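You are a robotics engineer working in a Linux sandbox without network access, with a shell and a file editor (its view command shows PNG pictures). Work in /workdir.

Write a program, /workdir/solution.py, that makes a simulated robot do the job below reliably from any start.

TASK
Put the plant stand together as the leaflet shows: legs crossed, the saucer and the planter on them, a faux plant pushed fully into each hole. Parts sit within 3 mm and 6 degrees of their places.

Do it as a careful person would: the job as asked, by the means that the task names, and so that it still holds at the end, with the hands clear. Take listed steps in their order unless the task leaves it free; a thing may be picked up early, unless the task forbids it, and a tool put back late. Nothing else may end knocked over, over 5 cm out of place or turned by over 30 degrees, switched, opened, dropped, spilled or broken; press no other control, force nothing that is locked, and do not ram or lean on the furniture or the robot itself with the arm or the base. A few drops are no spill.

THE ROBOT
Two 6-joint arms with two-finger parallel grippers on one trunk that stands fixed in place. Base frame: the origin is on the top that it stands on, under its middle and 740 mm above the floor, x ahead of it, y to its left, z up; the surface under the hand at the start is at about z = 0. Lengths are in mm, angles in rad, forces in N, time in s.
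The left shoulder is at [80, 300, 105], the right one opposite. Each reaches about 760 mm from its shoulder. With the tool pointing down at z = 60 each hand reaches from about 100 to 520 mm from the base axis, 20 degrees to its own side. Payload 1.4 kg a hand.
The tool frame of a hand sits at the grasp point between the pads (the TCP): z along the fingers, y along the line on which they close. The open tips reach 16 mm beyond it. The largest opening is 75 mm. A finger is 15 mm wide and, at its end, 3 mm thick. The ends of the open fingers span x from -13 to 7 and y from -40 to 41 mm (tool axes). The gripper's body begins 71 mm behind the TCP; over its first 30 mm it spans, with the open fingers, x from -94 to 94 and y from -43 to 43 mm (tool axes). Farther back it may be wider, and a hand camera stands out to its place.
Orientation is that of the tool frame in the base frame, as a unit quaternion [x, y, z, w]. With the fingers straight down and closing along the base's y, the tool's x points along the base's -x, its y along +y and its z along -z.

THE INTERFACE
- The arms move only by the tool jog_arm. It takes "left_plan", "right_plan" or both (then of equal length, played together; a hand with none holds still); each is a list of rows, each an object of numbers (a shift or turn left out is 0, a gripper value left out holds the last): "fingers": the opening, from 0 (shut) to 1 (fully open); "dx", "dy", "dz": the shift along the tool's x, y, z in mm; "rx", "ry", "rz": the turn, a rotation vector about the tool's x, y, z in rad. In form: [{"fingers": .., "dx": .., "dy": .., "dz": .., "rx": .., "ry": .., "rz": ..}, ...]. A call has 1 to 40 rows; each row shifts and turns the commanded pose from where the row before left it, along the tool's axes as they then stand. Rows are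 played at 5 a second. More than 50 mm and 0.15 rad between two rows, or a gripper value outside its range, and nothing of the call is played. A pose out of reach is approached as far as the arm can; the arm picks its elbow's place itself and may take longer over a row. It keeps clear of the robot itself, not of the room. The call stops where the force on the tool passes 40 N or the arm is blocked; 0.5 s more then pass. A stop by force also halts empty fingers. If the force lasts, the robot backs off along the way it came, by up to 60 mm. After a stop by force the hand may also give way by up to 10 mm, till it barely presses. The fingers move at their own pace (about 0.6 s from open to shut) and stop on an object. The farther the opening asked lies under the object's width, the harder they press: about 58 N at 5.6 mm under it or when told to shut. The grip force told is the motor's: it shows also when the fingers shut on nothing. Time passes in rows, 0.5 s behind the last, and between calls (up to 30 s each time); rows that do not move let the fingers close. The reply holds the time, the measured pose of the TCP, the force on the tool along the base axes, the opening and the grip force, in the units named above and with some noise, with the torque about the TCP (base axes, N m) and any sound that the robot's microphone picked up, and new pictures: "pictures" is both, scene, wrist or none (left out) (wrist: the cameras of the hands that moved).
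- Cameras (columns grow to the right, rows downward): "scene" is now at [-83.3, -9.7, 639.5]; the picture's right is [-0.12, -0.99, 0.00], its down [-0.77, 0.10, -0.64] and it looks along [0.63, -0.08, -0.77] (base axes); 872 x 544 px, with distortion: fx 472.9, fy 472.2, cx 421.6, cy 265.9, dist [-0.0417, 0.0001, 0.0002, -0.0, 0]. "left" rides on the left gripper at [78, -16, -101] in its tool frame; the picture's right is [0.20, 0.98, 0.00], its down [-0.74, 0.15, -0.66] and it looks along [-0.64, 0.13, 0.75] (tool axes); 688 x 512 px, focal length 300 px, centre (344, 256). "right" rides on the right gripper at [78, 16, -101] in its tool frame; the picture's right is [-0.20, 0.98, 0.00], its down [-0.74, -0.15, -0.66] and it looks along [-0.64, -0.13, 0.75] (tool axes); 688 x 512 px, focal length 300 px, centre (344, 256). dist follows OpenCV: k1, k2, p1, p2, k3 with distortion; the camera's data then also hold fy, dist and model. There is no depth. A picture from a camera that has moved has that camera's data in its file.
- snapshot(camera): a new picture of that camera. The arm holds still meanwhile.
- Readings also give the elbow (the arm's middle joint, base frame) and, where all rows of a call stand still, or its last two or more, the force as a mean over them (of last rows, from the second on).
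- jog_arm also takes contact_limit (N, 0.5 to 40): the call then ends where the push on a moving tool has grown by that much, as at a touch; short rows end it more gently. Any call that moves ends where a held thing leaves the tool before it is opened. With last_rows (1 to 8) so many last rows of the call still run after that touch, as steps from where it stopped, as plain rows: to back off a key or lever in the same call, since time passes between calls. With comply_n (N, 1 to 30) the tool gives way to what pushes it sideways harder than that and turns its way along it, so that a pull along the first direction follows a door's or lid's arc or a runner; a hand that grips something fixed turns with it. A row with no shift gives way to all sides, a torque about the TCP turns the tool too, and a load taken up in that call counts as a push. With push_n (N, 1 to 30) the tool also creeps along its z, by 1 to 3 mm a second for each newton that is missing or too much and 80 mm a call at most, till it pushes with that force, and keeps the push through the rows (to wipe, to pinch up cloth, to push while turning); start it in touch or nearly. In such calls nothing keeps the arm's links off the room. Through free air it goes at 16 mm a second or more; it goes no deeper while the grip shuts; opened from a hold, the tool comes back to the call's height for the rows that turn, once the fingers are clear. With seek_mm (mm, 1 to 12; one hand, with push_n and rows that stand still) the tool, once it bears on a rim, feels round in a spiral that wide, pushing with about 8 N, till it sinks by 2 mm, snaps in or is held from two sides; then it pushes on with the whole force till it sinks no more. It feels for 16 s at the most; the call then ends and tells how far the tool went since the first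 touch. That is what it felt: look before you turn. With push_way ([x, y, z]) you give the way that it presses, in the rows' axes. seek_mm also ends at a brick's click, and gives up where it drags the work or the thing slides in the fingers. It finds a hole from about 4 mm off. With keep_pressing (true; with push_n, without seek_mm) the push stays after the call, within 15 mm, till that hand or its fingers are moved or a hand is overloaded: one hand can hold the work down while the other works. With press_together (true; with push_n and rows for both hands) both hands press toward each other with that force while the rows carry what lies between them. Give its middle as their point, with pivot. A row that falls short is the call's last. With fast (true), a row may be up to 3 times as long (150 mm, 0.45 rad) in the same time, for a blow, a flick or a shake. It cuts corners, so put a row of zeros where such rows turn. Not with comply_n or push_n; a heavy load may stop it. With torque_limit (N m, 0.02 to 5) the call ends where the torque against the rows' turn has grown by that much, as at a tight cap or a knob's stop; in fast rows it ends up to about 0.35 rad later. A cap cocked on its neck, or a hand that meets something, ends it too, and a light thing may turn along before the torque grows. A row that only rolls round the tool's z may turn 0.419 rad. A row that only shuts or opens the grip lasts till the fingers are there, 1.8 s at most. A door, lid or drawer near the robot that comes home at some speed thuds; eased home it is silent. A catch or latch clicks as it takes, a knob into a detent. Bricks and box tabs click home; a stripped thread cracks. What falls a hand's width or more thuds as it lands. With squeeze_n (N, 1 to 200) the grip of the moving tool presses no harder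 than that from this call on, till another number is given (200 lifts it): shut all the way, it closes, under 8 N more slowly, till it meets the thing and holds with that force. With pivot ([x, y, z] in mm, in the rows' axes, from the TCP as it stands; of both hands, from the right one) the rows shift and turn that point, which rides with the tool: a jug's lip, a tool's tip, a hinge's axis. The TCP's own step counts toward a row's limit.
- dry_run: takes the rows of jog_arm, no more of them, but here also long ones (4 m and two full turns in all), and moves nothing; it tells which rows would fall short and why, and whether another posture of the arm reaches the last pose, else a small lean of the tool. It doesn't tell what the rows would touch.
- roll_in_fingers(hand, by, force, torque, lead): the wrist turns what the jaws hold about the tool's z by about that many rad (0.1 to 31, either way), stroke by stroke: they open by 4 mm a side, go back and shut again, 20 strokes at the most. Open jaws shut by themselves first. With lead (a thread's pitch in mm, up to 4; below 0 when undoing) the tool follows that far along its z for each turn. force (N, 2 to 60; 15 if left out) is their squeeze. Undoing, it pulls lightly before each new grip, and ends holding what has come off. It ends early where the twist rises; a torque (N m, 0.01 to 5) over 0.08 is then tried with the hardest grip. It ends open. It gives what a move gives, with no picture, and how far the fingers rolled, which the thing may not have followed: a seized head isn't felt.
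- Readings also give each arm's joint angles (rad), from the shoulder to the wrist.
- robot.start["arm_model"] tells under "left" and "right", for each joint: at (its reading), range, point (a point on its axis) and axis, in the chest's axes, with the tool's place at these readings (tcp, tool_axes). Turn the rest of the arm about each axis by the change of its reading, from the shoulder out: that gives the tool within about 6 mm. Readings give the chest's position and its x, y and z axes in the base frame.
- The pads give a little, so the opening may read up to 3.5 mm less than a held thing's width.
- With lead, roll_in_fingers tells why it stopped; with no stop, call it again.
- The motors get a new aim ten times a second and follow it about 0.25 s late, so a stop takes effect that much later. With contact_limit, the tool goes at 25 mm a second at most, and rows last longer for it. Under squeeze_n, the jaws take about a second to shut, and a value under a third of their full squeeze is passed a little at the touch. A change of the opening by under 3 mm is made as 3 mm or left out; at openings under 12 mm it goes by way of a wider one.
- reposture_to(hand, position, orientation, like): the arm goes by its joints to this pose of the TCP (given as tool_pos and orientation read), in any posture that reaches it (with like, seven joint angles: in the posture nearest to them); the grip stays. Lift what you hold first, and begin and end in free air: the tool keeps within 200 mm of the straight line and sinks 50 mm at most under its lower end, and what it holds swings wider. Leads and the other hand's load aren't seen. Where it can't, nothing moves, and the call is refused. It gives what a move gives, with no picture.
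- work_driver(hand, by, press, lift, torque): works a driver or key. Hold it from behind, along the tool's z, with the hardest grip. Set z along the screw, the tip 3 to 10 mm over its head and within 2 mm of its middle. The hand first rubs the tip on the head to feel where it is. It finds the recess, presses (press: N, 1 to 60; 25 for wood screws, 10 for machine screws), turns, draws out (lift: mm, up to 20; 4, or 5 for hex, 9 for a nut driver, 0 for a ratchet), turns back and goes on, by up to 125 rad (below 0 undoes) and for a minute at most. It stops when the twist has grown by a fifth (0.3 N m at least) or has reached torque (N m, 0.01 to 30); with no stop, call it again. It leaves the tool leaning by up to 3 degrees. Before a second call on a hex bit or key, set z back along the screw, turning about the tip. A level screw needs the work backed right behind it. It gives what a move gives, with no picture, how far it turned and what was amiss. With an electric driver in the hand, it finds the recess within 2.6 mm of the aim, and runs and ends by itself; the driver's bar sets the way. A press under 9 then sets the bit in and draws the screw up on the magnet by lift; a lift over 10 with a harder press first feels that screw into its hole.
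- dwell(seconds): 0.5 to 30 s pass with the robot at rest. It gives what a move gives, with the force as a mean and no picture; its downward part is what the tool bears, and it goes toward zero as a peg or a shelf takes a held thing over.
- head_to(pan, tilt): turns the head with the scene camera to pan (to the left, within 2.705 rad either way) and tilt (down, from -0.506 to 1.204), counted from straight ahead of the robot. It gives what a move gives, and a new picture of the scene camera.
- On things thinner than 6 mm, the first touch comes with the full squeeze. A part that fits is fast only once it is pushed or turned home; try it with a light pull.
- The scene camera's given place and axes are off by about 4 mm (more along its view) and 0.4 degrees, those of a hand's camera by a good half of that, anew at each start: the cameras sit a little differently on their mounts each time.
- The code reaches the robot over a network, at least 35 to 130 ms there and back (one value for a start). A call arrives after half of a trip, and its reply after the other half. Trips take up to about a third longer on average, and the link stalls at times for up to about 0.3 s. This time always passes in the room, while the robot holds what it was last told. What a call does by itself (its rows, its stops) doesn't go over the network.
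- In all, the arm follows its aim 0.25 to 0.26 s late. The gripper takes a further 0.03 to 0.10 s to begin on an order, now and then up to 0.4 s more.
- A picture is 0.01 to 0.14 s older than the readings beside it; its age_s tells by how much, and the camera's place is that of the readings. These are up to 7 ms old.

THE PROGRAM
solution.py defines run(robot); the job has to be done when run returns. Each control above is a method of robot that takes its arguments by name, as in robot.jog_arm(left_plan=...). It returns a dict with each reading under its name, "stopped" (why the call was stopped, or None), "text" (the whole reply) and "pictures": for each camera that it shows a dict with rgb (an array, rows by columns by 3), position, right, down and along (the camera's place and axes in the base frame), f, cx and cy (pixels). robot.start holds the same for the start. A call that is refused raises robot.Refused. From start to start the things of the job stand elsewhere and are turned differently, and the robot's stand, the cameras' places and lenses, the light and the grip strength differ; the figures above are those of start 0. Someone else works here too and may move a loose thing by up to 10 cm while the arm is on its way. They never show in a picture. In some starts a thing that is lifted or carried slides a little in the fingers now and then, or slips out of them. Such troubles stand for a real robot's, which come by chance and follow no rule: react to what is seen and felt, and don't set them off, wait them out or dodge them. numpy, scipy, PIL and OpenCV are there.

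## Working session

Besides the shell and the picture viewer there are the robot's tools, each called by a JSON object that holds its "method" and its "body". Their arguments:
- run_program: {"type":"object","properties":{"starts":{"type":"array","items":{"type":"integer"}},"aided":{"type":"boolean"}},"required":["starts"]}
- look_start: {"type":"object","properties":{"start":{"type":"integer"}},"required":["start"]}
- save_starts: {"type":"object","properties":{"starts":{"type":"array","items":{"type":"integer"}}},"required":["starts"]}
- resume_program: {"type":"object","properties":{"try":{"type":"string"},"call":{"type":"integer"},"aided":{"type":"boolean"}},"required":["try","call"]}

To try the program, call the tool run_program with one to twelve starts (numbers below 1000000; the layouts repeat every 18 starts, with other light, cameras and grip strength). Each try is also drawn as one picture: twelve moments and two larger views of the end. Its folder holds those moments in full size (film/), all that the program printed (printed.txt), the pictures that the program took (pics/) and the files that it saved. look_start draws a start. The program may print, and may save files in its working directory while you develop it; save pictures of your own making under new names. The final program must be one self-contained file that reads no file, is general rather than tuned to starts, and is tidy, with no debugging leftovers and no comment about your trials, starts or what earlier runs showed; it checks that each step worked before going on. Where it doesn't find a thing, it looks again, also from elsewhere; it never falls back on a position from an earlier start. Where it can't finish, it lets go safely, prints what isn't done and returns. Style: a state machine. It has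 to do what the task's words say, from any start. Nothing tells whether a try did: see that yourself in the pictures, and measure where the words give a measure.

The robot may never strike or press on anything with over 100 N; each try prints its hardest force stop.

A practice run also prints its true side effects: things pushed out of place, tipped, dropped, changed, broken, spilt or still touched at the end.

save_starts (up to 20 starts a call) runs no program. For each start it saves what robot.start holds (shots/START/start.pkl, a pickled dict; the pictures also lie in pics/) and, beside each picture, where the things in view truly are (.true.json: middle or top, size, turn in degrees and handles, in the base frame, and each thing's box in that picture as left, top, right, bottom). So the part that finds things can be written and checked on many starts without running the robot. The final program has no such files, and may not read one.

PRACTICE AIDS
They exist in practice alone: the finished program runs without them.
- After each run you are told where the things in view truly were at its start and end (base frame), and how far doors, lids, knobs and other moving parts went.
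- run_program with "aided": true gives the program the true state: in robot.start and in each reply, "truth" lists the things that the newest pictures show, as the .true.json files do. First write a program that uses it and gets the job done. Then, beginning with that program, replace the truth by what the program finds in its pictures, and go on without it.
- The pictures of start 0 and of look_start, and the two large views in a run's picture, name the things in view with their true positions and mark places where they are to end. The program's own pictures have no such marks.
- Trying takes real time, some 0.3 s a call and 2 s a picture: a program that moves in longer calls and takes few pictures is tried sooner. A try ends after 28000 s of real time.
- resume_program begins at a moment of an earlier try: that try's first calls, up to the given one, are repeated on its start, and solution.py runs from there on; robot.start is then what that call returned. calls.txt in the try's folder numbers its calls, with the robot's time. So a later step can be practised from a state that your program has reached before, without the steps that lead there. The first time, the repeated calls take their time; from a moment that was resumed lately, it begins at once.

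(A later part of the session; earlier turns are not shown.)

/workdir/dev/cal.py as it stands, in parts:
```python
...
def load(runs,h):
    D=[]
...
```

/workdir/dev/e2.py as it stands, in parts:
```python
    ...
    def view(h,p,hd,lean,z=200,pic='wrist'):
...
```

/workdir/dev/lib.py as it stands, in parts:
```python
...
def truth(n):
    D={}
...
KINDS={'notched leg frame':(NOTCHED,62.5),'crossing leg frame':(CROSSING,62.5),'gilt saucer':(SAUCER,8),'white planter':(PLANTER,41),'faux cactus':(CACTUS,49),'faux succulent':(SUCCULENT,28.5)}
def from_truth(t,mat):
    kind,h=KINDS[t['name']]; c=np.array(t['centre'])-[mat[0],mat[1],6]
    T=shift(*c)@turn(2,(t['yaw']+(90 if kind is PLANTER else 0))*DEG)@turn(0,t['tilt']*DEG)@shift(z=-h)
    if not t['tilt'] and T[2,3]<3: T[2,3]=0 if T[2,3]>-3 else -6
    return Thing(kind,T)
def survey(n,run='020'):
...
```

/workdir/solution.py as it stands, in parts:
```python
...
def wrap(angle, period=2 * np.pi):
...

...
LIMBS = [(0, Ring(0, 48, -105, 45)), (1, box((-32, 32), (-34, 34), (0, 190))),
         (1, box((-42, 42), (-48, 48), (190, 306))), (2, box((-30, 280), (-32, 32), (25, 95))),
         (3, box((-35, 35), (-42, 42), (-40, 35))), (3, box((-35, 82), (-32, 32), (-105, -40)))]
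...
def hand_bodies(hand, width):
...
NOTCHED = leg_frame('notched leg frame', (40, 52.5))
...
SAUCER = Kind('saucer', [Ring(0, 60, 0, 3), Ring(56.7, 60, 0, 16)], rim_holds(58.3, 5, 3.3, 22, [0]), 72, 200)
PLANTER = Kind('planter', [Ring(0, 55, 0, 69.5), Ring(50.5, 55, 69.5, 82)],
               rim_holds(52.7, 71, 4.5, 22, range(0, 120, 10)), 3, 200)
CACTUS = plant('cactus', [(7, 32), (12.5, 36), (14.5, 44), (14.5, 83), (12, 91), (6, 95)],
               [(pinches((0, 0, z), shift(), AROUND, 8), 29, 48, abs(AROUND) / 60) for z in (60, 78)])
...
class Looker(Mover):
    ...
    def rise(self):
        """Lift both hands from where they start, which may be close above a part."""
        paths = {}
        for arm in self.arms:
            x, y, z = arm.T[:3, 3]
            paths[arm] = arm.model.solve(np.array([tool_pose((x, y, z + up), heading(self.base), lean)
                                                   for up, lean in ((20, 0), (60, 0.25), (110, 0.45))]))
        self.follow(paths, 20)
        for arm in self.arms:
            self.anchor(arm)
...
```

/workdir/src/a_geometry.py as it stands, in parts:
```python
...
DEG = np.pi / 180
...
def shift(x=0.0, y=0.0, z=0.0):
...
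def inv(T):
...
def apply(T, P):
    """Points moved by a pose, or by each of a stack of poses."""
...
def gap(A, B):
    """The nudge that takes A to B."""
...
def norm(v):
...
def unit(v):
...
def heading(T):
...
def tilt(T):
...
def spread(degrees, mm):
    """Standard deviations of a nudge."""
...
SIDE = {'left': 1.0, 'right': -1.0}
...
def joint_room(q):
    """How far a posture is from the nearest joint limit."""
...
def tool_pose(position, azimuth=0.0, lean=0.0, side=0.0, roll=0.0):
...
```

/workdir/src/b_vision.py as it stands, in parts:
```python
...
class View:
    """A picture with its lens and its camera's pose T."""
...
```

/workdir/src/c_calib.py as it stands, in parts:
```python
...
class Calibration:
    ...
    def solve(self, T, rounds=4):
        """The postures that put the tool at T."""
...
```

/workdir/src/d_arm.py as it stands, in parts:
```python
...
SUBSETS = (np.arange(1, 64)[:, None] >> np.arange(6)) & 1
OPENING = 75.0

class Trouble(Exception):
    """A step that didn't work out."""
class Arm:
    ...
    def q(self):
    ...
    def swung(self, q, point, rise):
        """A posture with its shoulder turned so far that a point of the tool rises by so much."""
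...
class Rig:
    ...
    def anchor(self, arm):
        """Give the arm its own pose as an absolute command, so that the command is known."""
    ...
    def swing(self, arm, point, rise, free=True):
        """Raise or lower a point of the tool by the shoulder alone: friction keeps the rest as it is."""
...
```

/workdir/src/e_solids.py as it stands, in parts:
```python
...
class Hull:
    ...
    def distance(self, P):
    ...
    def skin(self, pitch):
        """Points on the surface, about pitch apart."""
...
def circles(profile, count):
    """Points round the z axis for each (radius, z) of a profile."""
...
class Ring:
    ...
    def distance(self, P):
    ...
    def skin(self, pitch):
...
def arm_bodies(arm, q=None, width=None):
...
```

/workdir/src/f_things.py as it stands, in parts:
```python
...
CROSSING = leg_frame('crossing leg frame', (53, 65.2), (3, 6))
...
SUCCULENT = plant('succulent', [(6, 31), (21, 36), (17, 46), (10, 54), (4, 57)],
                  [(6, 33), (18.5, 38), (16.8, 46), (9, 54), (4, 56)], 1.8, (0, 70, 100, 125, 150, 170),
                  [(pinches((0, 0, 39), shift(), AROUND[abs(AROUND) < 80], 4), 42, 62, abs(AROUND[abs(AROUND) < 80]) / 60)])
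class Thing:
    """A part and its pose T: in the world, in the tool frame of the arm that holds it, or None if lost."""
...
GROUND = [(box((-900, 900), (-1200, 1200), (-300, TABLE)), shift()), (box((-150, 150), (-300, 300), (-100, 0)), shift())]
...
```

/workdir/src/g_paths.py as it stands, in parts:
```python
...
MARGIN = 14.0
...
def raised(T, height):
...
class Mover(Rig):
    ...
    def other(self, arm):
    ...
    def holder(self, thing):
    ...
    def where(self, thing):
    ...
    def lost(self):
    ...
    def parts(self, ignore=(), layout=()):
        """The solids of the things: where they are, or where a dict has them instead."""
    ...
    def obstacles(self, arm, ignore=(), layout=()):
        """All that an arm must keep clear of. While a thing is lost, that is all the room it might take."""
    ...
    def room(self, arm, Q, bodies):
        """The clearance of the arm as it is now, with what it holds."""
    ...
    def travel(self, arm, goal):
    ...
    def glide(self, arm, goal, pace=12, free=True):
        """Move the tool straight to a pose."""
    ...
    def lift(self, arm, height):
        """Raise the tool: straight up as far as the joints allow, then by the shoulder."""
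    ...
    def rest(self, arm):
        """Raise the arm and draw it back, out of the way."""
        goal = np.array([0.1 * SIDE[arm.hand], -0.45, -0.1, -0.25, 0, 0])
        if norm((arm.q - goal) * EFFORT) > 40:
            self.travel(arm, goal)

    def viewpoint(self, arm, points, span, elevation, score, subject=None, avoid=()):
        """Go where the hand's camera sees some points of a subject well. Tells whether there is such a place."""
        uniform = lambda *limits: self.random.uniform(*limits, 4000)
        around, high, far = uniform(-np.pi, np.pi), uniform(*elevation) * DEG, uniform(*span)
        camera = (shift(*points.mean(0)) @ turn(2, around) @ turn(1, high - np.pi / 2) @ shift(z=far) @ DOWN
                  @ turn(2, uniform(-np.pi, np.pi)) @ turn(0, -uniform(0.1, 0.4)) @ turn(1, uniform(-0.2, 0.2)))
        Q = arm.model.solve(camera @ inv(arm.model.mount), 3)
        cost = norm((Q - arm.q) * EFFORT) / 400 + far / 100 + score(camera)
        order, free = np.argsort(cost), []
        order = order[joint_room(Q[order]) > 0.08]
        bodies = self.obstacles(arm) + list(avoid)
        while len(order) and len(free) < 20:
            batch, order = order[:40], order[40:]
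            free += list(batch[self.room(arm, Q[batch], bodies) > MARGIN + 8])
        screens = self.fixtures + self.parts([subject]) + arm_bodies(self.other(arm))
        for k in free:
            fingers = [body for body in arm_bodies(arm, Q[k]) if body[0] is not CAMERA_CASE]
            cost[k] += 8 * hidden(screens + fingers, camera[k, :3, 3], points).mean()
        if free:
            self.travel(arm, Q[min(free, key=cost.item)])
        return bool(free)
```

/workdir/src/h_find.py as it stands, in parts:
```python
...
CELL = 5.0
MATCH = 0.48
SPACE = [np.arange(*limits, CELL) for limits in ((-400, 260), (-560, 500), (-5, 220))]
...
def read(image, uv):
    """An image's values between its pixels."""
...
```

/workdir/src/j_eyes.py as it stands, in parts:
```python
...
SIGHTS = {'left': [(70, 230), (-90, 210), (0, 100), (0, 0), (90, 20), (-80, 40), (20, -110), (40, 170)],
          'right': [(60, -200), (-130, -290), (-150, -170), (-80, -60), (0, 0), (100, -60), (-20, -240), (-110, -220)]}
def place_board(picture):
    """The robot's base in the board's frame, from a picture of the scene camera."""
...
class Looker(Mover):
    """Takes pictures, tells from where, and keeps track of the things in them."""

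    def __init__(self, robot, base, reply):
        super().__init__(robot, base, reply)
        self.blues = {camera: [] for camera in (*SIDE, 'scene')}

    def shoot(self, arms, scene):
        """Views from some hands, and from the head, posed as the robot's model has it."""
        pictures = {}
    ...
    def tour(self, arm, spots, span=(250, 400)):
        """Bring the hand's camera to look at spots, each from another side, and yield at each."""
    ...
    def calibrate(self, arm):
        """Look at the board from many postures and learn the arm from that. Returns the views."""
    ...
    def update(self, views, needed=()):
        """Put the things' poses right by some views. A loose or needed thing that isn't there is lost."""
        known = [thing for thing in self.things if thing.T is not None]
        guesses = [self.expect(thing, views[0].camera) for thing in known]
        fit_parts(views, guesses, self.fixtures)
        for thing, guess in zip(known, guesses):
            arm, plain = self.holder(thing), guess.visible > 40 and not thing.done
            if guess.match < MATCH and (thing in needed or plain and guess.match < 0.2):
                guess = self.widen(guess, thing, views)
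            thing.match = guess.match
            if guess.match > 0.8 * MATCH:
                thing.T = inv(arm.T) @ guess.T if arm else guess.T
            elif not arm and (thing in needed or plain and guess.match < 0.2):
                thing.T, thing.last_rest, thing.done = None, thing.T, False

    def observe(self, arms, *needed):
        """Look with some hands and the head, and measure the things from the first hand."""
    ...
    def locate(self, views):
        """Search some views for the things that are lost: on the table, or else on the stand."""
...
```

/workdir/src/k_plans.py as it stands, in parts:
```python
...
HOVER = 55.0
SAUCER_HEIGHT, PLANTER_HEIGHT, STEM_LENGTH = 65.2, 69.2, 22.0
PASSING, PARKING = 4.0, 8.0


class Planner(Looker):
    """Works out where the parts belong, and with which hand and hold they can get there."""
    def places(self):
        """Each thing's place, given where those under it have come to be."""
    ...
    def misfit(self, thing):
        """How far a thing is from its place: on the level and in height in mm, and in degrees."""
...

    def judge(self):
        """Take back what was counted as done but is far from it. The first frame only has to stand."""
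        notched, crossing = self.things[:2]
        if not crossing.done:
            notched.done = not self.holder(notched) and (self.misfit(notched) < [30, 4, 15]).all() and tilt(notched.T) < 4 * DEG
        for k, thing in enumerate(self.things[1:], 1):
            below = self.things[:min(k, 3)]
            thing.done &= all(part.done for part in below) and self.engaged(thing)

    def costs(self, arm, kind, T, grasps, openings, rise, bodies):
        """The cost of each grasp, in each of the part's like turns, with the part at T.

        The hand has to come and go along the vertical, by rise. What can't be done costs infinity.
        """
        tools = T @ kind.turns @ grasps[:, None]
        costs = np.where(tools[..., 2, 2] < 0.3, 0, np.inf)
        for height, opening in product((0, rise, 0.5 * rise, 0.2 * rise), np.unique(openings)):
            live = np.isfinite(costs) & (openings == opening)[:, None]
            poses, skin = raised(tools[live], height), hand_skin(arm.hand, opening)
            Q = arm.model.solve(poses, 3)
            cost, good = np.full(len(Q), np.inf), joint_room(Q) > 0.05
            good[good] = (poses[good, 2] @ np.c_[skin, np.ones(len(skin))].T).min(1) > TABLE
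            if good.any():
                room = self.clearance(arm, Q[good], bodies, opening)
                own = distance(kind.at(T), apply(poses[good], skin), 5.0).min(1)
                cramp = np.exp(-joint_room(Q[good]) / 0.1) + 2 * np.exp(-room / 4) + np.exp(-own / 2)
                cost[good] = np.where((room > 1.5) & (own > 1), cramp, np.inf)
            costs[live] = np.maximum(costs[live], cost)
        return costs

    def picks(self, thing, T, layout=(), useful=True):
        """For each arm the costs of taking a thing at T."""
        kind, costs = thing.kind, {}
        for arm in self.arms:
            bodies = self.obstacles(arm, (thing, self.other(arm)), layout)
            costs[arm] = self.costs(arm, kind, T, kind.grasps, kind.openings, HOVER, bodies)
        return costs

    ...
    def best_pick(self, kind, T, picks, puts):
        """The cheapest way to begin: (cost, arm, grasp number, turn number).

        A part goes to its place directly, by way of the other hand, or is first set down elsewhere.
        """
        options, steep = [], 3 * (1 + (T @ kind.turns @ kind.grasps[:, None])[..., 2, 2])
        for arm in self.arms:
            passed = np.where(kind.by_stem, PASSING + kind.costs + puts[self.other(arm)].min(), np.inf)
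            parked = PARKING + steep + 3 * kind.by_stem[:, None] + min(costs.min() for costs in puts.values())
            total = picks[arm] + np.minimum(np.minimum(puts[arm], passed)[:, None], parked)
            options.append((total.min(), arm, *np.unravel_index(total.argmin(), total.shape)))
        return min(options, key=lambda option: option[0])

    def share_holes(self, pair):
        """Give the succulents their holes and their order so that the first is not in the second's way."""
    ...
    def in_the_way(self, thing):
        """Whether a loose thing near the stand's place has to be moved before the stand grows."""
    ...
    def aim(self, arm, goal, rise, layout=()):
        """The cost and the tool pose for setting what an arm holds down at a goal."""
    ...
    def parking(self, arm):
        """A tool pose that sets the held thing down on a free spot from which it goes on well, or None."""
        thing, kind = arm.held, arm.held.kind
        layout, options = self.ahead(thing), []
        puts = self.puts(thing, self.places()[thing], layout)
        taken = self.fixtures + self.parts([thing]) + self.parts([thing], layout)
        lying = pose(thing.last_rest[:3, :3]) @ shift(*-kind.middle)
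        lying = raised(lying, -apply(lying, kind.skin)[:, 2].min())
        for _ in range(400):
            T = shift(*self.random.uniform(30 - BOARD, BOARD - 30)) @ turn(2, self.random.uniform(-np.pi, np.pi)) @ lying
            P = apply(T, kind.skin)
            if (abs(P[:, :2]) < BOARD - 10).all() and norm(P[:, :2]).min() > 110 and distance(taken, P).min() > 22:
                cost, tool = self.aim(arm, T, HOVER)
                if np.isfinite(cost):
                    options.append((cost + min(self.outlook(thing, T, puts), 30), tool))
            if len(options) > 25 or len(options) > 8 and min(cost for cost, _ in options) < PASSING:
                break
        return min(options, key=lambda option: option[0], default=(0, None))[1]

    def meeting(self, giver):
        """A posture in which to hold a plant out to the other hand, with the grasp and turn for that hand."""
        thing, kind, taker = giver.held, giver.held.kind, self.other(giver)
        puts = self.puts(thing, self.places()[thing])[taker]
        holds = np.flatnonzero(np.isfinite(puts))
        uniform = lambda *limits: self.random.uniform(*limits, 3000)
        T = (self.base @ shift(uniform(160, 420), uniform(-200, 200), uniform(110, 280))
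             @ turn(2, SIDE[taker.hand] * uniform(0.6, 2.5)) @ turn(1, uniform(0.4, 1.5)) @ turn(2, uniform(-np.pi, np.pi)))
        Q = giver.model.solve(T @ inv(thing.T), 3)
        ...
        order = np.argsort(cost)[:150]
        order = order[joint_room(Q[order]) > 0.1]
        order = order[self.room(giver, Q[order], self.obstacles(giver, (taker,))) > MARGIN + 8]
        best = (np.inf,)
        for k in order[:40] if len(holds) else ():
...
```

```bash
cd /workdir/dev; python - <<'EOF'
p='../src/k_plans.py'; s=open(p).read()
old=s[s.index("    def judge(self):"):s.index("    def costs(self")]
s=s.replace(old,'''    def judge(self):
        """Tell which parts are in place, from the bottom up. One that bears another is left as it is."""
        for k, thing in enumerate(self.things):
            covered = k < 3 and self.engaged(self.things[k + 1])
            if k == 0:
                fits = covered or (self.misfit(thing) < [30, 4, 15]).all() and tilt(thing.T) < 4 * DEG
            else:
                slack = min(1 + 0.3 * thing.done + 0.15 * max(thing.tries - 1, 0), 1.7)
                fits = self.engaged(thing) if covered else (self.misfit(thing) < slack * CLOSE).all()
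            thing.done = fits and not self.holder(thing) and self.due(thing)

    def due(self, thing):
        """Whether all that a thing rests on is in place."""
        return all(part.done for part in self.things[:min(self.things.index(thing), 4)])

''')
s=s.replace("PASSING, PARKING = 4.0, 8.0\n","PASSING, PARKING = 4.0, 9.0\nCLOSE = np.array([1.6, 1.6, 3.5])\n")
s=s.replace("    def picks(self, thing, T, layout=(), useful=True):","    def picks(self, thing, T, layout=()):")
s=s.replace(" + 3 * kind.by_stem[:, None] + min(costs.min() for costs in puts.values())"," + 3 * kind.by_stem[:, None]")
s=s.replace("        order = order[joint_room(Q[order]) > 0.1]\n        order = order[self.room(giver",
"        away = giver.model.solve(T[order] @ shift(z=-HOVER) @ inv(thing.T), 3)\n        order = order[np.minimum(joint_room(Q[order]), joint_room(away)) > 0.1]\n        order = order[self.room(giver")
open(p,'w').write(s)
p='../src/g_paths.py'; s=open(p).read()
s=s.replace("        screens = self.fixtures + self.parts([subject]) + arm_bodies(self.other(arm))","        screens = self.fixtures + self.parts([subject]) + arm_bodies(self.other(arm)) + list(avoid)")
s=s.replace('''            self.travel(arm, goal)

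    def viewpoint''','''            self.travel(arm, goal)
        if not arm.held and arm.width < OPENING - 5:
            self.grip(arm, OPENING)

    def viewpoint''')
open(p,'w').write(s)
EOF
cat > ../src/m_job.py <<'EOF'
# ---------------------------------------------------------------- the job

class Builder(Planner):
    """The job as a state machine: each state takes one step, checks it and returns the next."""

    def __init__(self, robot):
        super().__init__(robot, place_board(robot.start['pictures']['scene']), robot.start)
        self.calibrated = False
        self.surveys = self.seatings = 0
        self.arm = self.thing = self.hold = self.grasp = self.height = None

    def run(self):
        state, troubles = self.start, 0
        while state:
            try:
                state = state()
            except (Trouble, self.robot.Refused, np.linalg.LinAlgError) as trouble:
                print(f'{state.__name__}: {trouble}')
                troubles += 1
                state = None if state == self.finish else self.recover if troubles < 30 else self.finish
        missing = [thing.kind.name for thing in self.things if not thing.done]
        print('Not in place: ' + ', '.join(missing) if missing else 'The plant stand is put together.')

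    def start(self):
        """Lift both hands from where they start, which may be close above a part."""
        for arm in self.arms:
            poses = [tool_pose(arm.T[:3, 3] + up * Z, heading(self.base), lean)
                     for up, lean in ((20, 0), (60, 0.25), (110, 0.45))]
            self.follow(arm, arm.model.solve(np.array(poses)), 20)
            self.anchor(arm)
        return self.learn

    def learn(self):
        """Calibrate both arms on the board's grid, and find the parts in the same pictures."""
        views = []
        for arm in self.arms:
            self.rest(self.other(arm))
            self.rest(arm)
            views += self.calibrate(arm)
        self.calibrated = True
        self.rest(self.arms[1])
        self.locate(views + self.look([]))
        return self.choose

    def survey(self):
        """Look for what is lost: first round where it was, then everywhere, each time from new places."""
        self.surveys += 1
        if self.surveys > 4:
            return self.finish
        last, views = self.lost()[0].last_rest, []
        for arm in self.arms:
            self.rest(arm)
        for arm in self.arms:
            spots = np.array(SIGHTS[arm.hand]) + self.random.normal(0, 35 * self.surveys, (8, 2))
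            if self.surveys == 1 and last is not None:
                spots = last[:2, 3] + circles([(45, 0)], 3)[:, :2]
            for _ in self.tour(arm, () if arm.held else spots):
                views += self.look([arm], False)
            self.rest(arm)
        views += self.look([])
        self.update(views)
        self.locate(views)
        return self.choose

    def choose(self):
        """Pick the next part in the leaflet's order, and the hand and the grasp for it."""
        if self.lost():
            return self.survey
        self.surveys = 0
        self.judge()
        for arm in self.arms:
            if arm.held:
                self.arm, self.thing = arm, arm.held
                return self.decide
        todo = [thing for thing in self.things if not thing.done]
        if not todo:
            return self.finish
        thing = todo[0]
        loose = [thing for thing in todo if thing.kind is SUCCULENT and not self.engaged(thing)]
        if thing.kind is CROSSING:
            thing = next((other for other in todo[1:] if other.tries < 3 and self.in_the_way(other)), thing)
        elif thing in loose and len(loose) == 2:
            thing = self.share_holes(loose)
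        puts = self.puts(thing, self.places()[thing]) if self.due(thing) else dict.fromkeys(self.arms, np.inf * thing.kind.widths)
        cost, self.arm, self.hold, spin = self.best_pick(thing.kind, thing.T, self.picks(thing, thing.T), puts)
        if np.isinf(cost) or thing.tries >= 8:
            return self.finish
        self.thing, self.grasp = thing, thing.kind.turns[spin] @ thing.kind.grasps[self.hold]
        return self.approach

    def approach(self):
        """Come down to the grasp, looking on the way whether the part is still there."""
        arm, thing = self.arm, self.thing
        if not self.other(arm).held:
            self.rest(self.other(arm))
        goal = planned = self.where(thing) @ self.grasp
        self.grip(arm, thing.kind.openings[self.hold])
        self.travel(arm, arm.model.solve(raised(goal, HOVER)))
        for height in (0.5 * HOVER, 0):
            self.observe([arm], thing)
            goal = self.where(thing) @ self.grasp
            Q = arm.model.solve(goal[None])
            if (norm(gap(planned, goal)[3:]) > 12 or joint_room(Q) < 0
                    or self.room(arm, Q, self.obstacles(arm, (thing, self.other(arm)))) < 0.5):
                raise Trouble(f'the {thing.kind.name} has moved')
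            if not height:
                self.settle(arm, raised(goal, 0.5 * HOVER), allowed=spread(1.5, [1, 1, 5]), tries=4)
            self.glide(arm, raised(goal, height))
        if norm(self.settle(arm, goal, allowed=spread(1.5, 1), tries=5)[3:]) > 4:
            raise Trouble(f'the hand does not get to the {thing.kind.name}')
        return self.take_hold

    def take_hold(self):
        """Shut the fingers, check their width, and lift the part or take it from the other hand."""
        arm, thing, kind = self.arm, self.thing, self.thing.kind
        giver, engaged, width = self.holder(thing), self.engaged(thing), kind.widths[self.hold]
        thing.tries += not giver
        self.grip(arm, 0, kind.squeeze)
        if arm.width < EMPTY or abs(arm.width - width) > 6 + width / 15:
            self.grip(arm, kind.openings[self.hold])
            raise Trouble(f'the fingers missed the {kind.name}')
        thing.last_rest = thing.last_rest if giver else thing.T
        arm.held, thing.T, thing.done, self.seatings = thing, inv(self.grasp), False, 0
        if giver:
            giver.held = None
            self.grip(giver, kind.openings[thing.hold])
            self.glide(giver, shift(*-HOVER * self.where(thing)[:3, 2]) @ giver.T)
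        thing.hold = self.hold
        if engaged:
            self.watch()
            return self.seat
        self.lift(arm, 10 if giver else HOVER)
        return self.decide

    def decide(self):
        """See how the part sits in the hand, and whether it can go to its place like that."""
        arm, thing = self.arm, self.thing
        self.update(self.look([arm]), [thing])
        if self.lost():
            return self.survey
        self.rest(self.other(arm))
        if thing.match > FAINT and self.due(thing):
            if np.isfinite(self.aim(arm, self.places()[thing], thing.kind.rise)[0]):
                return self.carry
            if thing.kind.by_stem[thing.hold]:
                return self.offer
        return self.park

    def offer(self):
        """Hold a plant out by its stem, for the other hand to take by the head."""
        posture, self.hold, spin = self.meeting(self.arm)
        self.travel(self.arm, posture)
        self.observe([self.arm], self.thing)
        self.arm, self.grasp = self.other(self.arm), self.thing.kind.turns[spin] @ self.thing.kind.grasps[self.hold]
        return self.approach

    def park(self):
        """Set the part down on a free spot of the board."""
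        arm, tool = self.arm, self.parking(self.arm)
        self.travel(arm, arm.model.solve(raised(tool, HOVER)))
        self.glide(arm, raised(tool, 10))
        self.settle(arm, raised(tool, 10), allowed=spread(2, 3), tries=3)
        self.swing(arm, np.zeros(3), tool[2, 3] - 2 - arm.T[2, 3], False)
        self.let_go(arm, HOVER)
        self.observe([arm], self.thing)
        return self.choose

    def target(self):
        """The tool pose that puts the held part in its place."""
        cost, tool = self.aim(self.arm, self.places()[self.thing], self.thing.kind.rise)
        if np.isinf(cost):
            raise Trouble(f'the {self.thing.kind.name} does not get to its place as it is held')
        return tool

    def joint(self):
        """The point of the held part that meets the part below, in the tool frame."""
        return apply(self.thing.T, self.thing.kind.joint)

    def lead_in(self):
        """The tool pose at self.height from which the shoulder alone swings the part in."""
        arm, kind = self.arm, self.thing.kind
        straight = kind.entry - 4 if kind.pushes else 0
        return arm.model.tool(arm.swung(arm.model.solve(raised(self.target(), straight)), self.joint(), self.height - straight))

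    def watch(self):
        """Bring the other hand's camera to see the part go in, from across the first one's view."""
        arm, thing, tool = self.arm, self.thing, self.target()
        postures = arm.model.solve(np.array([raised(tool, share * thing.kind.rise) for share in (0, 0.5, 1)]))
        points = apply(raised(tool, 10) @ thing.T, thing.kind.skin[::len(thing.kind.skin) // 40])
        first = unit(points.mean(0) - (tool @ arm.model.mount)[:3, 3])
        across = lambda T: 2 * (unit(points.mean(0) - T[:, :3, 3]) @ first)**2
        self.viewpoint(self.other(arm), points, (150, 340), (15, 55), across, thing,
                       [body for q in postures for body in arm_bodies(arm, q)])

    def inspect(self):
        """Measure the held part and the one it goes onto with all cameras."""
        k = min(self.things.index(self.thing), 4)
        self.observe([self.arm, self.other(self.arm)], self.thing, *self.things[k - 1:k])

    def carry(self):
        """Bring the part over its place."""
        arm, kind = self.arm, self.thing.kind
        self.travel(arm, arm.model.solve(raised(self.target(), kind.rise)))
        self.watch()
        self.height = 1.15 * kind.entry + 6
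        self.inspect()
        self.glide(arm, self.lead_in())
        return self.align

    def align(self):
        """Look and step in turn till the part is lined up."""
        arm, allowed = self.arm, spread(1.2, [0.5, 0.5, 2.5])
        for left in range(4, -1, -1):
            self.inspect()
            goal, point = self.lead_in(), shift(*self.joint())
            error = max(norm((gap(arm.T @ point, goal @ point) / allowed).reshape(2, 3)))
            if error < (1.5 if left else 3):
                return self.lower
            if error > 16:
                self.glide(arm, goal)
            self.settle(arm, goal, self.joint(), allowed)
        raise Trouble(f'the {self.thing.kind.name} does not line up')

    def lower(self):
        """Swing the part in, a little way at first, and go on only if nothing holds it up."""
        arm, kind, tool, point = self.arm, self.thing.kind, self.target(), self.joint()
        height = lambda: apply(arm.T, point)[2] - apply(tool, point)[2]
        if height() > kind.entry:
            self.swing(arm, point, kind.entry - 9 - height(), False)
            if height() > kind.entry - 4:
                return self.back_off
        if kind.pushes:
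            self.glide(arm, raised(tool, -2), 6, False)
        else:
            self.swing(arm, point, -2.5 - height(), False)
        return self.seat

    def seat(self):
        """Push the part home if it needs that, and see whether it is in its place."""
        arm, thing, kind = self.arm, self.thing, self.thing.kind
        for force in kind.pushes or (0,):
            if force and self.engaged(thing):
                self.press(arm, self.joint(), force)
            self.inspect()
            if self.misfit(thing)[1] < 1.2:
                break
        if self.engaged(thing) and (kind.pushes or self.seatings > 2 or (self.misfit(thing) < [1.1, 2, 3]).all()):
            return self.release
        return self.back_off

    def back_off(self):
        """Raise the part again for another try: just off its seat if it is in, else clear."""
        arm, thing, kind = self.arm, self.thing, self.thing.kind
        self.seatings += 1
        if self.seatings > 6:
            return self.finish
        self.height = 5 if self.engaged(thing) and not kind.pushes else 1.15 * kind.entry + 6
        self.swing(arm, self.joint(), self.height - self.misfit(thing)[1], False)
        return self.align

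    def let_go(self, arm, rise):
        thing = arm.held
        thing.T, arm.held = self.where(thing), None
        self.grip(arm, thing.kind.releases[thing.hold], thing.kind.squeeze)
        self.swing(arm, np.zeros(3), 12)
        self.lift(arm, rise - 12)

    def release(self):
        """Let go, draw back and measure how the part has come to rest."""
        self.let_go(self.arm, self.thing.kind.rise)
        self.inspect()
        return self.choose

    def recover(self):
        """After any trouble: note what has slipped out, get clear and take up the thread."""
        self.take(self.robot.dwell(seconds=1))
        for arm in sorted(self.arms, key=lambda arm: bool(arm.held)):
            thing = arm.held
            if thing and arm.width < EMPTY:
                thing.T, thing.last_rest, arm.held = None, self.where(thing), None
            if self.room(arm, arm.q[None], self.obstacles(arm, (self.other(arm),))) < MARGIN:
                self.lift(arm, HOVER)
            if arm.adrift:
                self.anchor(arm)
        return self.choose if self.calibrated else self.learn

    def finish(self):
        """Set down what is still held, and take the hands away."""
        for arm in self.arms:
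            if arm.held:
                drops = np.arange(0, 400, 4.0)
                points = apply(raised(self.where(arm.held), -drops), arm.held.kind.skin)
                touch = distance(GROUND + self.fixtures + self.parts([arm.held]), points).min(1) < 2
                self.glide(arm, raised(arm.T, -drops[touch.argmax()]), 6, False)
                self.let_go(arm, HOVER)
        for arm in self.arms:
            self.rest(arm)


EOF
cat > ../src/z_run.py <<'EOF'
def run(robot):
    Builder(robot).run()
EOF
sed -i 's/^OPENING = 75.0/OPENING, EMPTY = 75.0, 1.2/' ../src/d_arm.py
sed -i 's/^MATCH = 0.48/MATCH, FAINT = 0.48, 0.38/' ../src/h_find.py
sed -i 's/0.8 \* MATCH/FAINT/' ../src/j_eyes.py
python - <<'EOF'
p='/workdir/src/k_plans.py'; s=open(p).read()
s=s.replace("from which it goes on well, or None.","from which it goes on well.")
s=s.replace("        return min(options, key=lambda option: option[0], default=(0, None))[1]\n","        if not options:\n            raise Trouble(f'there is no spot for the {kind.name}')\n        return min(options, key=lambda option: option[0])[1]\n")
open(p,'w').write(s)
p='/workdir/dev/lib.py'; s=open(p).read()
s=s.replace("    return Thing(kind,T)","    t=Thing(kind); t.T=T; return t")
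open(p,'w').write(s)
EOF
cat > sim.py <<'EOF'
"""Kinematic dry run of the state machine on the true layouts: ideal arm, perfect sight."""
from lib import *
class R:
    class Refused(Exception): pass
    def dwell(s,**k): return None
class Dry(Builder):
    def __init__(s,n):
        T=truth(n); mat=[t for t in T if 'board' in t['name']][0]['centre']
        st=pickle.load(open(f'/workdir/shots/{n}/start.pkl','rb'))
        Planner.__init__(s,R(),shift(-mat[0],-mat[1],-6),st); s.calibrated=True; s.surveys=s.seatings=0; s.log=[]
        tr=[from_truth(t,mat) for t in T if t['name'] in KINDS]
        if n==7: t=Thing(SUCCULENT); t.T=shift(-230,-300,-6); tr.append(t)
        for t in s.things:
            k=[u for u in tr if u.kind is t.kind][0]; tr.remove(k); t.T=k.T
        for a in s.arms: a.read=a.sent=np.array([0.1*SIDE[a.hand],-0.45,-0.1,-0.25,0,0]); a.adrift=False
    def take(s,r): pass
    def start(s): return s.choose
    def follow(s,arm,path,pace,free=True): arm.read=arm.sent=np.array(path[-1])
    def settle(s,arm,goal,point=None,allowed=None,tries=0): arm.read=arm.sent=arm.model.solve(goal); return np.zeros(6)
    def press(s,*a): pass
    def grip(s,arm,w,f=0): arm.width=w or s.thing.kind.widths[s.hold]
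    def look(s,*a): return [View.__new__(View)]
    def update(s,v,needed=()):
        for t in s.things: t.match=1
    def seat(s):
        s.settle(s.arm,s.target()); return s.release
    def approach(s):
        k=s.thing.kind; G=s.where(s.thing)@s.grasp; g=k.grasps[s.hold]
        s.log.append(f'{k.name[:4]}{s.thing.hole if s.thing.hole else ""}:{s.arm.hand[0].upper()} {np.arccos(-g[2,2])/DEG:.0f}/{np.arccos(-G[2,2])/DEG:.0f}'); return super().approach()
    def best_pick(s,*a):
        r=super().best_pick(*a); s.cost=r[0]; return r
    def take_hold(s): s.log[-1]+=f' c{s.cost:.1f}'; return super().take_hold()
    def park(s): r=super().park(); s.log.append(f'PARK{s.thing.T[:2,3].round()}'); return r
    def offer(s): r=super().offer(); T=s.where(s.thing); s.log.append(f'OFFER{T[:3,3].round()} t{tilt(T)/DEG:.0f}'); return r
    def viewpoint(s,*a):
        r=super().viewpoint(*a)
        if not r: s.log.append('NOVIEW')
        return r
if __name__=='__main__':
  for n in eval(sys.argv[1]):
    t0=time.time(); d=Dry(n); d.run(); print(n,' | '.join(d.log),f'{time.time()-t0:.0f}s',flush=True)
EOF
export OMP_NUM_THREADS=1 OPENBLAS_NUM_THREADS=1
(timeout 500 python sim.py "[0,1,2]" > o1.txt 2>&1 &) ; timeout 500 python sim.py "[4,8,11]" > o2.txt 2>&1; sleep 8; cat o1.txt o2.txt | cut -c1-400 | tail -60
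```

```text
The plant stand is put together.
0 cact:R 80/10 c9.6 | PARK[ 71. 147.] | cros:R 60/60 c0.2 | sauc:L 20/20 c1.6 | plan:L 30/30 c1.1 | succ1:L 20/20 c1.4 | succ2:R 20/20 c1.3 | cact:R 50/40 c2.1 9s
The plant stand is put together.
1 cros:L 60/60 c0.2 | sauc:L 10/10 c1.3 | plan:L 30/30 c1.1 | succ1:L 20/20 c1.3 | succ2:R 30/30 c1.4 | cact:R 50/40 c2.0 6s
The plant stand is put together.
2 cact:L 90/0 c9.4 | PARK[-20. 180.] | cros:L 60/60 c0.2 | sauc:L 20/20 c1.3 | plan:L 30/30 c1.1 | succ1:L 20/20 c1.3 | succ2:R 30/30 c1.4 | cact:L 90/2 c2.3 8s
The plant stand is put together.
4 cros:L 50/50 c0.2 | sauc:L 20/20 c1.6 | plan:L 30/30 c1.1 | succ1:R 180/13 c5.3 | OFFER[-113. -132.  261.] t83 | succ1:L 20/64 c5.3 | succ2:R 30/30 c1.4 | cact:L 60/30 c1.7 8s
The plant stand is put together.
8 cact:R 90/0 c9.4 | PARK[  80. -279.] | cros:L 60/60 c0.2 | sauc:L 20/20 c1.6 | plan:L 30/30 c1.1 | succ1:L 40/40 c1.8 | succ2:L 160/38 c5.6 | OFFER[  76. -244.  178.] t76 | succ2:R 20/57 c5.6 | cact:R 50/38 c2.1 9s
The plant stand is put together.
11 cros:R 60/60 c0.2 | sauc:R 20/20 c1.3 | plan:L 30/30 c1.1 | succ1:L 20/20 c1.3 | succ2:R 20/20 c1.3 | cact:R 80/14 c2.7 7s
```

```bash
cd /workdir/dev; export OMP_NUM_THREADS=1 OPENBLAS_NUM_THREADS=1
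(timeout 500 python sim.py "[3,5,6,7,9,10]" > o1.txt 2>&1 &) ; timeout 500 python sim.py "[12,13,14,15,16,17]" > o2.txt 2>&1; sleep 8; cat o1.txt o2.txt | grep -v "put together" | cut -c1-400 | tail -60
cat > logrun.py <<'EOF'
import pickle,time,traceback
np.set_printoptions(precision=1,suppress=True,linewidth=170)
SOLIDS=[s for _,s in LIMBS]+[s for s,_ in hand_bodies('left',10)]
def pack(v): return dict(camera=v.camera,rgb=v.rgb,T=v.T,f=v.f,c=v.c,k=v.k,doubt=v.doubt,robot=[(SOLIDS.index(s),T) for s,T in v.robot])
KINDS={'notched leg frame':(NOTCHED,62.5),'crossing leg frame':(CROSSING,62.5),'gilt saucer':(SAUCER,8),'white planter':(PLANTER,41),'faux cactus':(CACTUS,49),'faux succulent':(SUCCULENT,28.5)}
HALF={k:h for k,h in KINDS.values()}
OUT=open('log.txt','w')
def say(*a): print(*a,file=OUT,flush=True)
class Spy:
    def __init__(s,r): s.r=r; s.start=r.start; s.Refused=r.Refused; s.truth={}; s.mat=None; s.clock=0; s.n=0
    def __getattr__(s,name):
        def call(**k):
            r=getattr(s.r,name)(**k); s.n+=1; s.clock=r.get('clock',s.clock)
            if r.get('stopped') or 'out of reach' in r['text'] or 'sound' in r['text'].lower() or 'heard' in r['text'].lower(): say('   REPLY',s.n,[l for l in r['text'].split('\n') if not l.startswith(('left_','right_','chest','head'))])
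            T=r.get('truth')
            if T and r.get('pictures'):
                T=T['things'] if isinstance(T,dict) else T
                for t in T:
                    if 'board' in t['name']: s.mat=np.r_[t['centre'][:2],6]
                s.truth=(s.truth if name=='snapshot' and s.prev=='pic' else [])+[t for t in T if t['name'] in KINDS]
            s.prev='pic' if r.get('pictures') and name!='snapshot' else ''
            return r
        return call
class Logged(Builder):
    count=0
    def true(s,t):
        if s.robot.mat is None or t.T is None: return ''
        c=apply(s.where(t),[0,0,HALF[t.kind]]); c2=[u for u in s.robot.truth if KINDS[u['name']][0] is t.kind]
        if not c2: return ''
        u=min(c2,key=lambda u:norm(u['centre']-s.robot.mat-c)); d=c-(u['centre']-s.robot.mat)
        return f" err{d} yaw{wrap(heading(s.where(t))-(u['yaw']+90*(t.kind is PLANTER))*DEG,2*np.pi/len(t.kind.turns))/DEG*(len(t.kind.turns)<4):.0f} t{u['tilt']}"
    def update(s,views,needed=()):
        rec=dict(views=[pack(v) for v in views],things=[(t.kind.name,None if t.T is None else s.where(t),t.done,s.holder(t) and s.holder(t).hand,t in needed) for t in s.things],tools=[a.T for a in s.arms],blues=s.blues,base=s.base,truth=s.robot.truth,mat=s.robot.mat)
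        pickle.dump(rec,open(f'look{s.count:03d}.pkl','wb')); s.count+=1
        super().update(views,needed)
        say(f'  look{s.count-1} call{s.robot.n}',''.join(v.camera[0]+('' if v.doubt[3]<2 else '?') for v in views),' '.join('--' if t.T is None else f'{t.match*100:.0f}' for t in s.things),
            ' | '.join(f'{t.kind.name[:4]} {apply(s.where(t),[0,0,HALF[t.kind]])} t{tilt(s.where(t))/DEG:.1f}{s.true(t)}' for t in needed if t.T is not None))
    def locate(s,views):
        pickle.dump(dict(views=[pack(v) for v in views],blues=s.blues,base=s.base),open(f'search{s.count:03d}.pkl','wb'))
        lost=s.lost(); super().locate(views)
        say('  located',' | '.join(f'{t.kind.name[:4]} '+('--' if t.T is None else f'{apply(t.T,[0,0,HALF[t.kind]])} t{tilt(t.T)/DEG:.0f}') for t in lost))
    def settle(s,arm,goal,point=np.zeros(3),allowed=spread(1,1),tries=8):
        n=s.robot.n; e0=gap(arm.T@shift(*point),goal@shift(*point))/spread(1,1); e=super().settle(arm,goal,point,allowed,tries)
        say('  settle',e0,s.robot.n-n,e/spread(1,1)); return e
    def press(s,arm,point,force):
        T=arm.T@shift(*point); super().press(arm,point,force); say('  press',force,gap(T,arm.T@shift(*point))/spread(1,1))
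def traced(name):
    def state(s):
        t=s.thing
        say(f'{name} {s.robot.clock:.0f}s call{s.robot.n}',*((t.kind.name[:4],s.arm.hand[0],f'w{s.arm.width}',s.misfit(t) if t.T is not None and name in('lower','seat','back_off','release','choose','align') and not s.lost() else '') if t else ()))
        try: return getattr(Builder,name)(s)
        except Exception as e: say('  TROUBLE',repr(e)); raise
    state.__name__=name; return state
for name in 'start learn survey choose approach take_hold decide offer park carry align lower seat back_off release recover finish'.split(): setattr(Logged,name,traced(name))
def run(robot):
    b=Logged(Spy(robot))
    try: b.run()
    except Exception: traceback.print_exc(); say(traceback.format_exc())
    say('END',b.robot.clock,[(t.kind.name[:4],b.misfit(t)) for t in b.things] if not b.lost() else '')
EOF
cat > build.sh <<'EOF'
#!/bin/bash
cd /workdir/src; for f in [a-x]_*.py; do python3 -c "import sys; print(open('$f').read().rstrip()+'\n\n')"; done > /workdir/solution.py; cat ${1:-z_run.py} >> /workdir/solution.py
EOF
chmod +x build.sh; ./build.sh ../dev/logrun.py; python -m pyflakes ../solution.py 2>&1 | head; wc -l ../solution.py
```

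```text
3 cros:L 50/50 c0.2 | sauc:L 20/20 c1.6 | plan:L 30/30 c1.1 | succ1:L 20/20 c1.3 | succ2:R 30/30 c1.5 | cact:R 100/14 c4.1 7s
5 cact:L 90/10 c10.1 | PARK[ 71. 108.] | cros:L 50/50 c0.2 | sauc:L 20/20 c1.3 | plan:L 20/20 c1.0 | succ1:R 180/13 c5.3 | OFFER[-137.  -51.  133.] t85 | succ1:L 20/67 c5.3 | succ2:R 50/50 c1.8 | cact:L 50/39 c2.1 9s
6 cros:L 60/60 c0.2 | sauc:L 20/20 c1.6 | plan:L 30/30 c1.1 | succ1:L 20/20 c1.3 | succ2:R 30/30 c1.4 | cact:R 140/50 c5.7 | OFFER[-158.  -41.  133.] t75 | cact:L 30/48 c5.7 10s
7 cact:R 110/20 c9.7 | PARK[117.   7.] | cros:R 50/50 c0.2 | sauc:R 20/20 c1.6 | plan:R 40/40 c1.2 | succ1:R 0/0 c9.3 | PARK[-109.  139.] | succ2:R 20/20 c1.4 | succ1:L 30/32 c1.4 | cact:L 50/40 c2.6 11s
9 cact:R 70/20 c9.7 | PARK[119. -56.] | cros:R 50/50 c0.2 | sauc:R 20/20 c1.6 | plan:R 30/30 c1.1 | succ1:L 40/40 c1.6 | succ2:R 20/20 c1.3 | cact:R 60/29 c2.2 9s
10 cros:L 60/60 c0.2 | sauc:L 20/20 c1.6 | plan:L 30/30 c1.1 | succ1:R 180/13 c5.4 | OFFER[-64. -81. 226.] t84 | succ1:L 20/101 c5.4 | succ2:R 30/30 c1.6 | cact:R 50/41 c1.9 9s
12 cact:L 80/10 c9.6 | PARK[115.  34.] | cros:L 60/60 c0.2 | sauc:L 20/20 c1.5 | plan:L 30/30 c1.1 | succ1:L 20/20 c1.3 | succ2:R 30/30 c1.4 | cact:L 50/39 c2.1 8s
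13 cact:L 90/0 c9.4 | PARK[-127.   23.] | cros:L 60/60 c0.2 | sauc:L 20/20 c1.6 | plan:L 30/30 c1.1 | succ1:L 20/20 c1.3 | succ2:R 30/30 c1.4 | cact:L 60/30 c2.3 8s
14 cros:L 60/60 c0.2 | sauc:L 20/20 c1.6 | plan:L 30/30 c1.1 | succ1:L 20/20 c1.3 | succ2:R 30/30 c1.5 | cact:R 100/14 c4.2 7s
15 cact:L 90/10 c10.0 | PARK[-27. 181.] | cros:L 60/60 c0.2 | sauc:L 20/20 c1.3 | plan:L 30/30 c1.1 | succ1:L 20/20 c1.3 | succ2:R 30/30 c1.5 | cact:L 90/2 c2.3 8s
16 cact:R 90/0 c9.4 | PARK[  81. -250.] | cros:L 50/50 c0.2 | sauc:L 20/20 c1.6 | plan:L 30/30 c1.1 | succ1:L 20/20 c1.3 | succ2:R 30/30 c1.5 | cact:R 60/28 c2.3 8s
17 cact:L 90/0 c9.4 | PARK[  59. -157.] | cros:L 60/60 c0.2 | sauc:L 20/20 c1.6 | plan:L 30/30 c1.1 | succ1:L 30/30 c1.4 | succ2:R 30/30 c1.4 | cact:R 140/50 c6.1 | OFFER[  48. -280.  110.] t75 | cact:L 30/48 c6.1 11s
python3.13: No module named pyflakes
1978 ../solution.py
```

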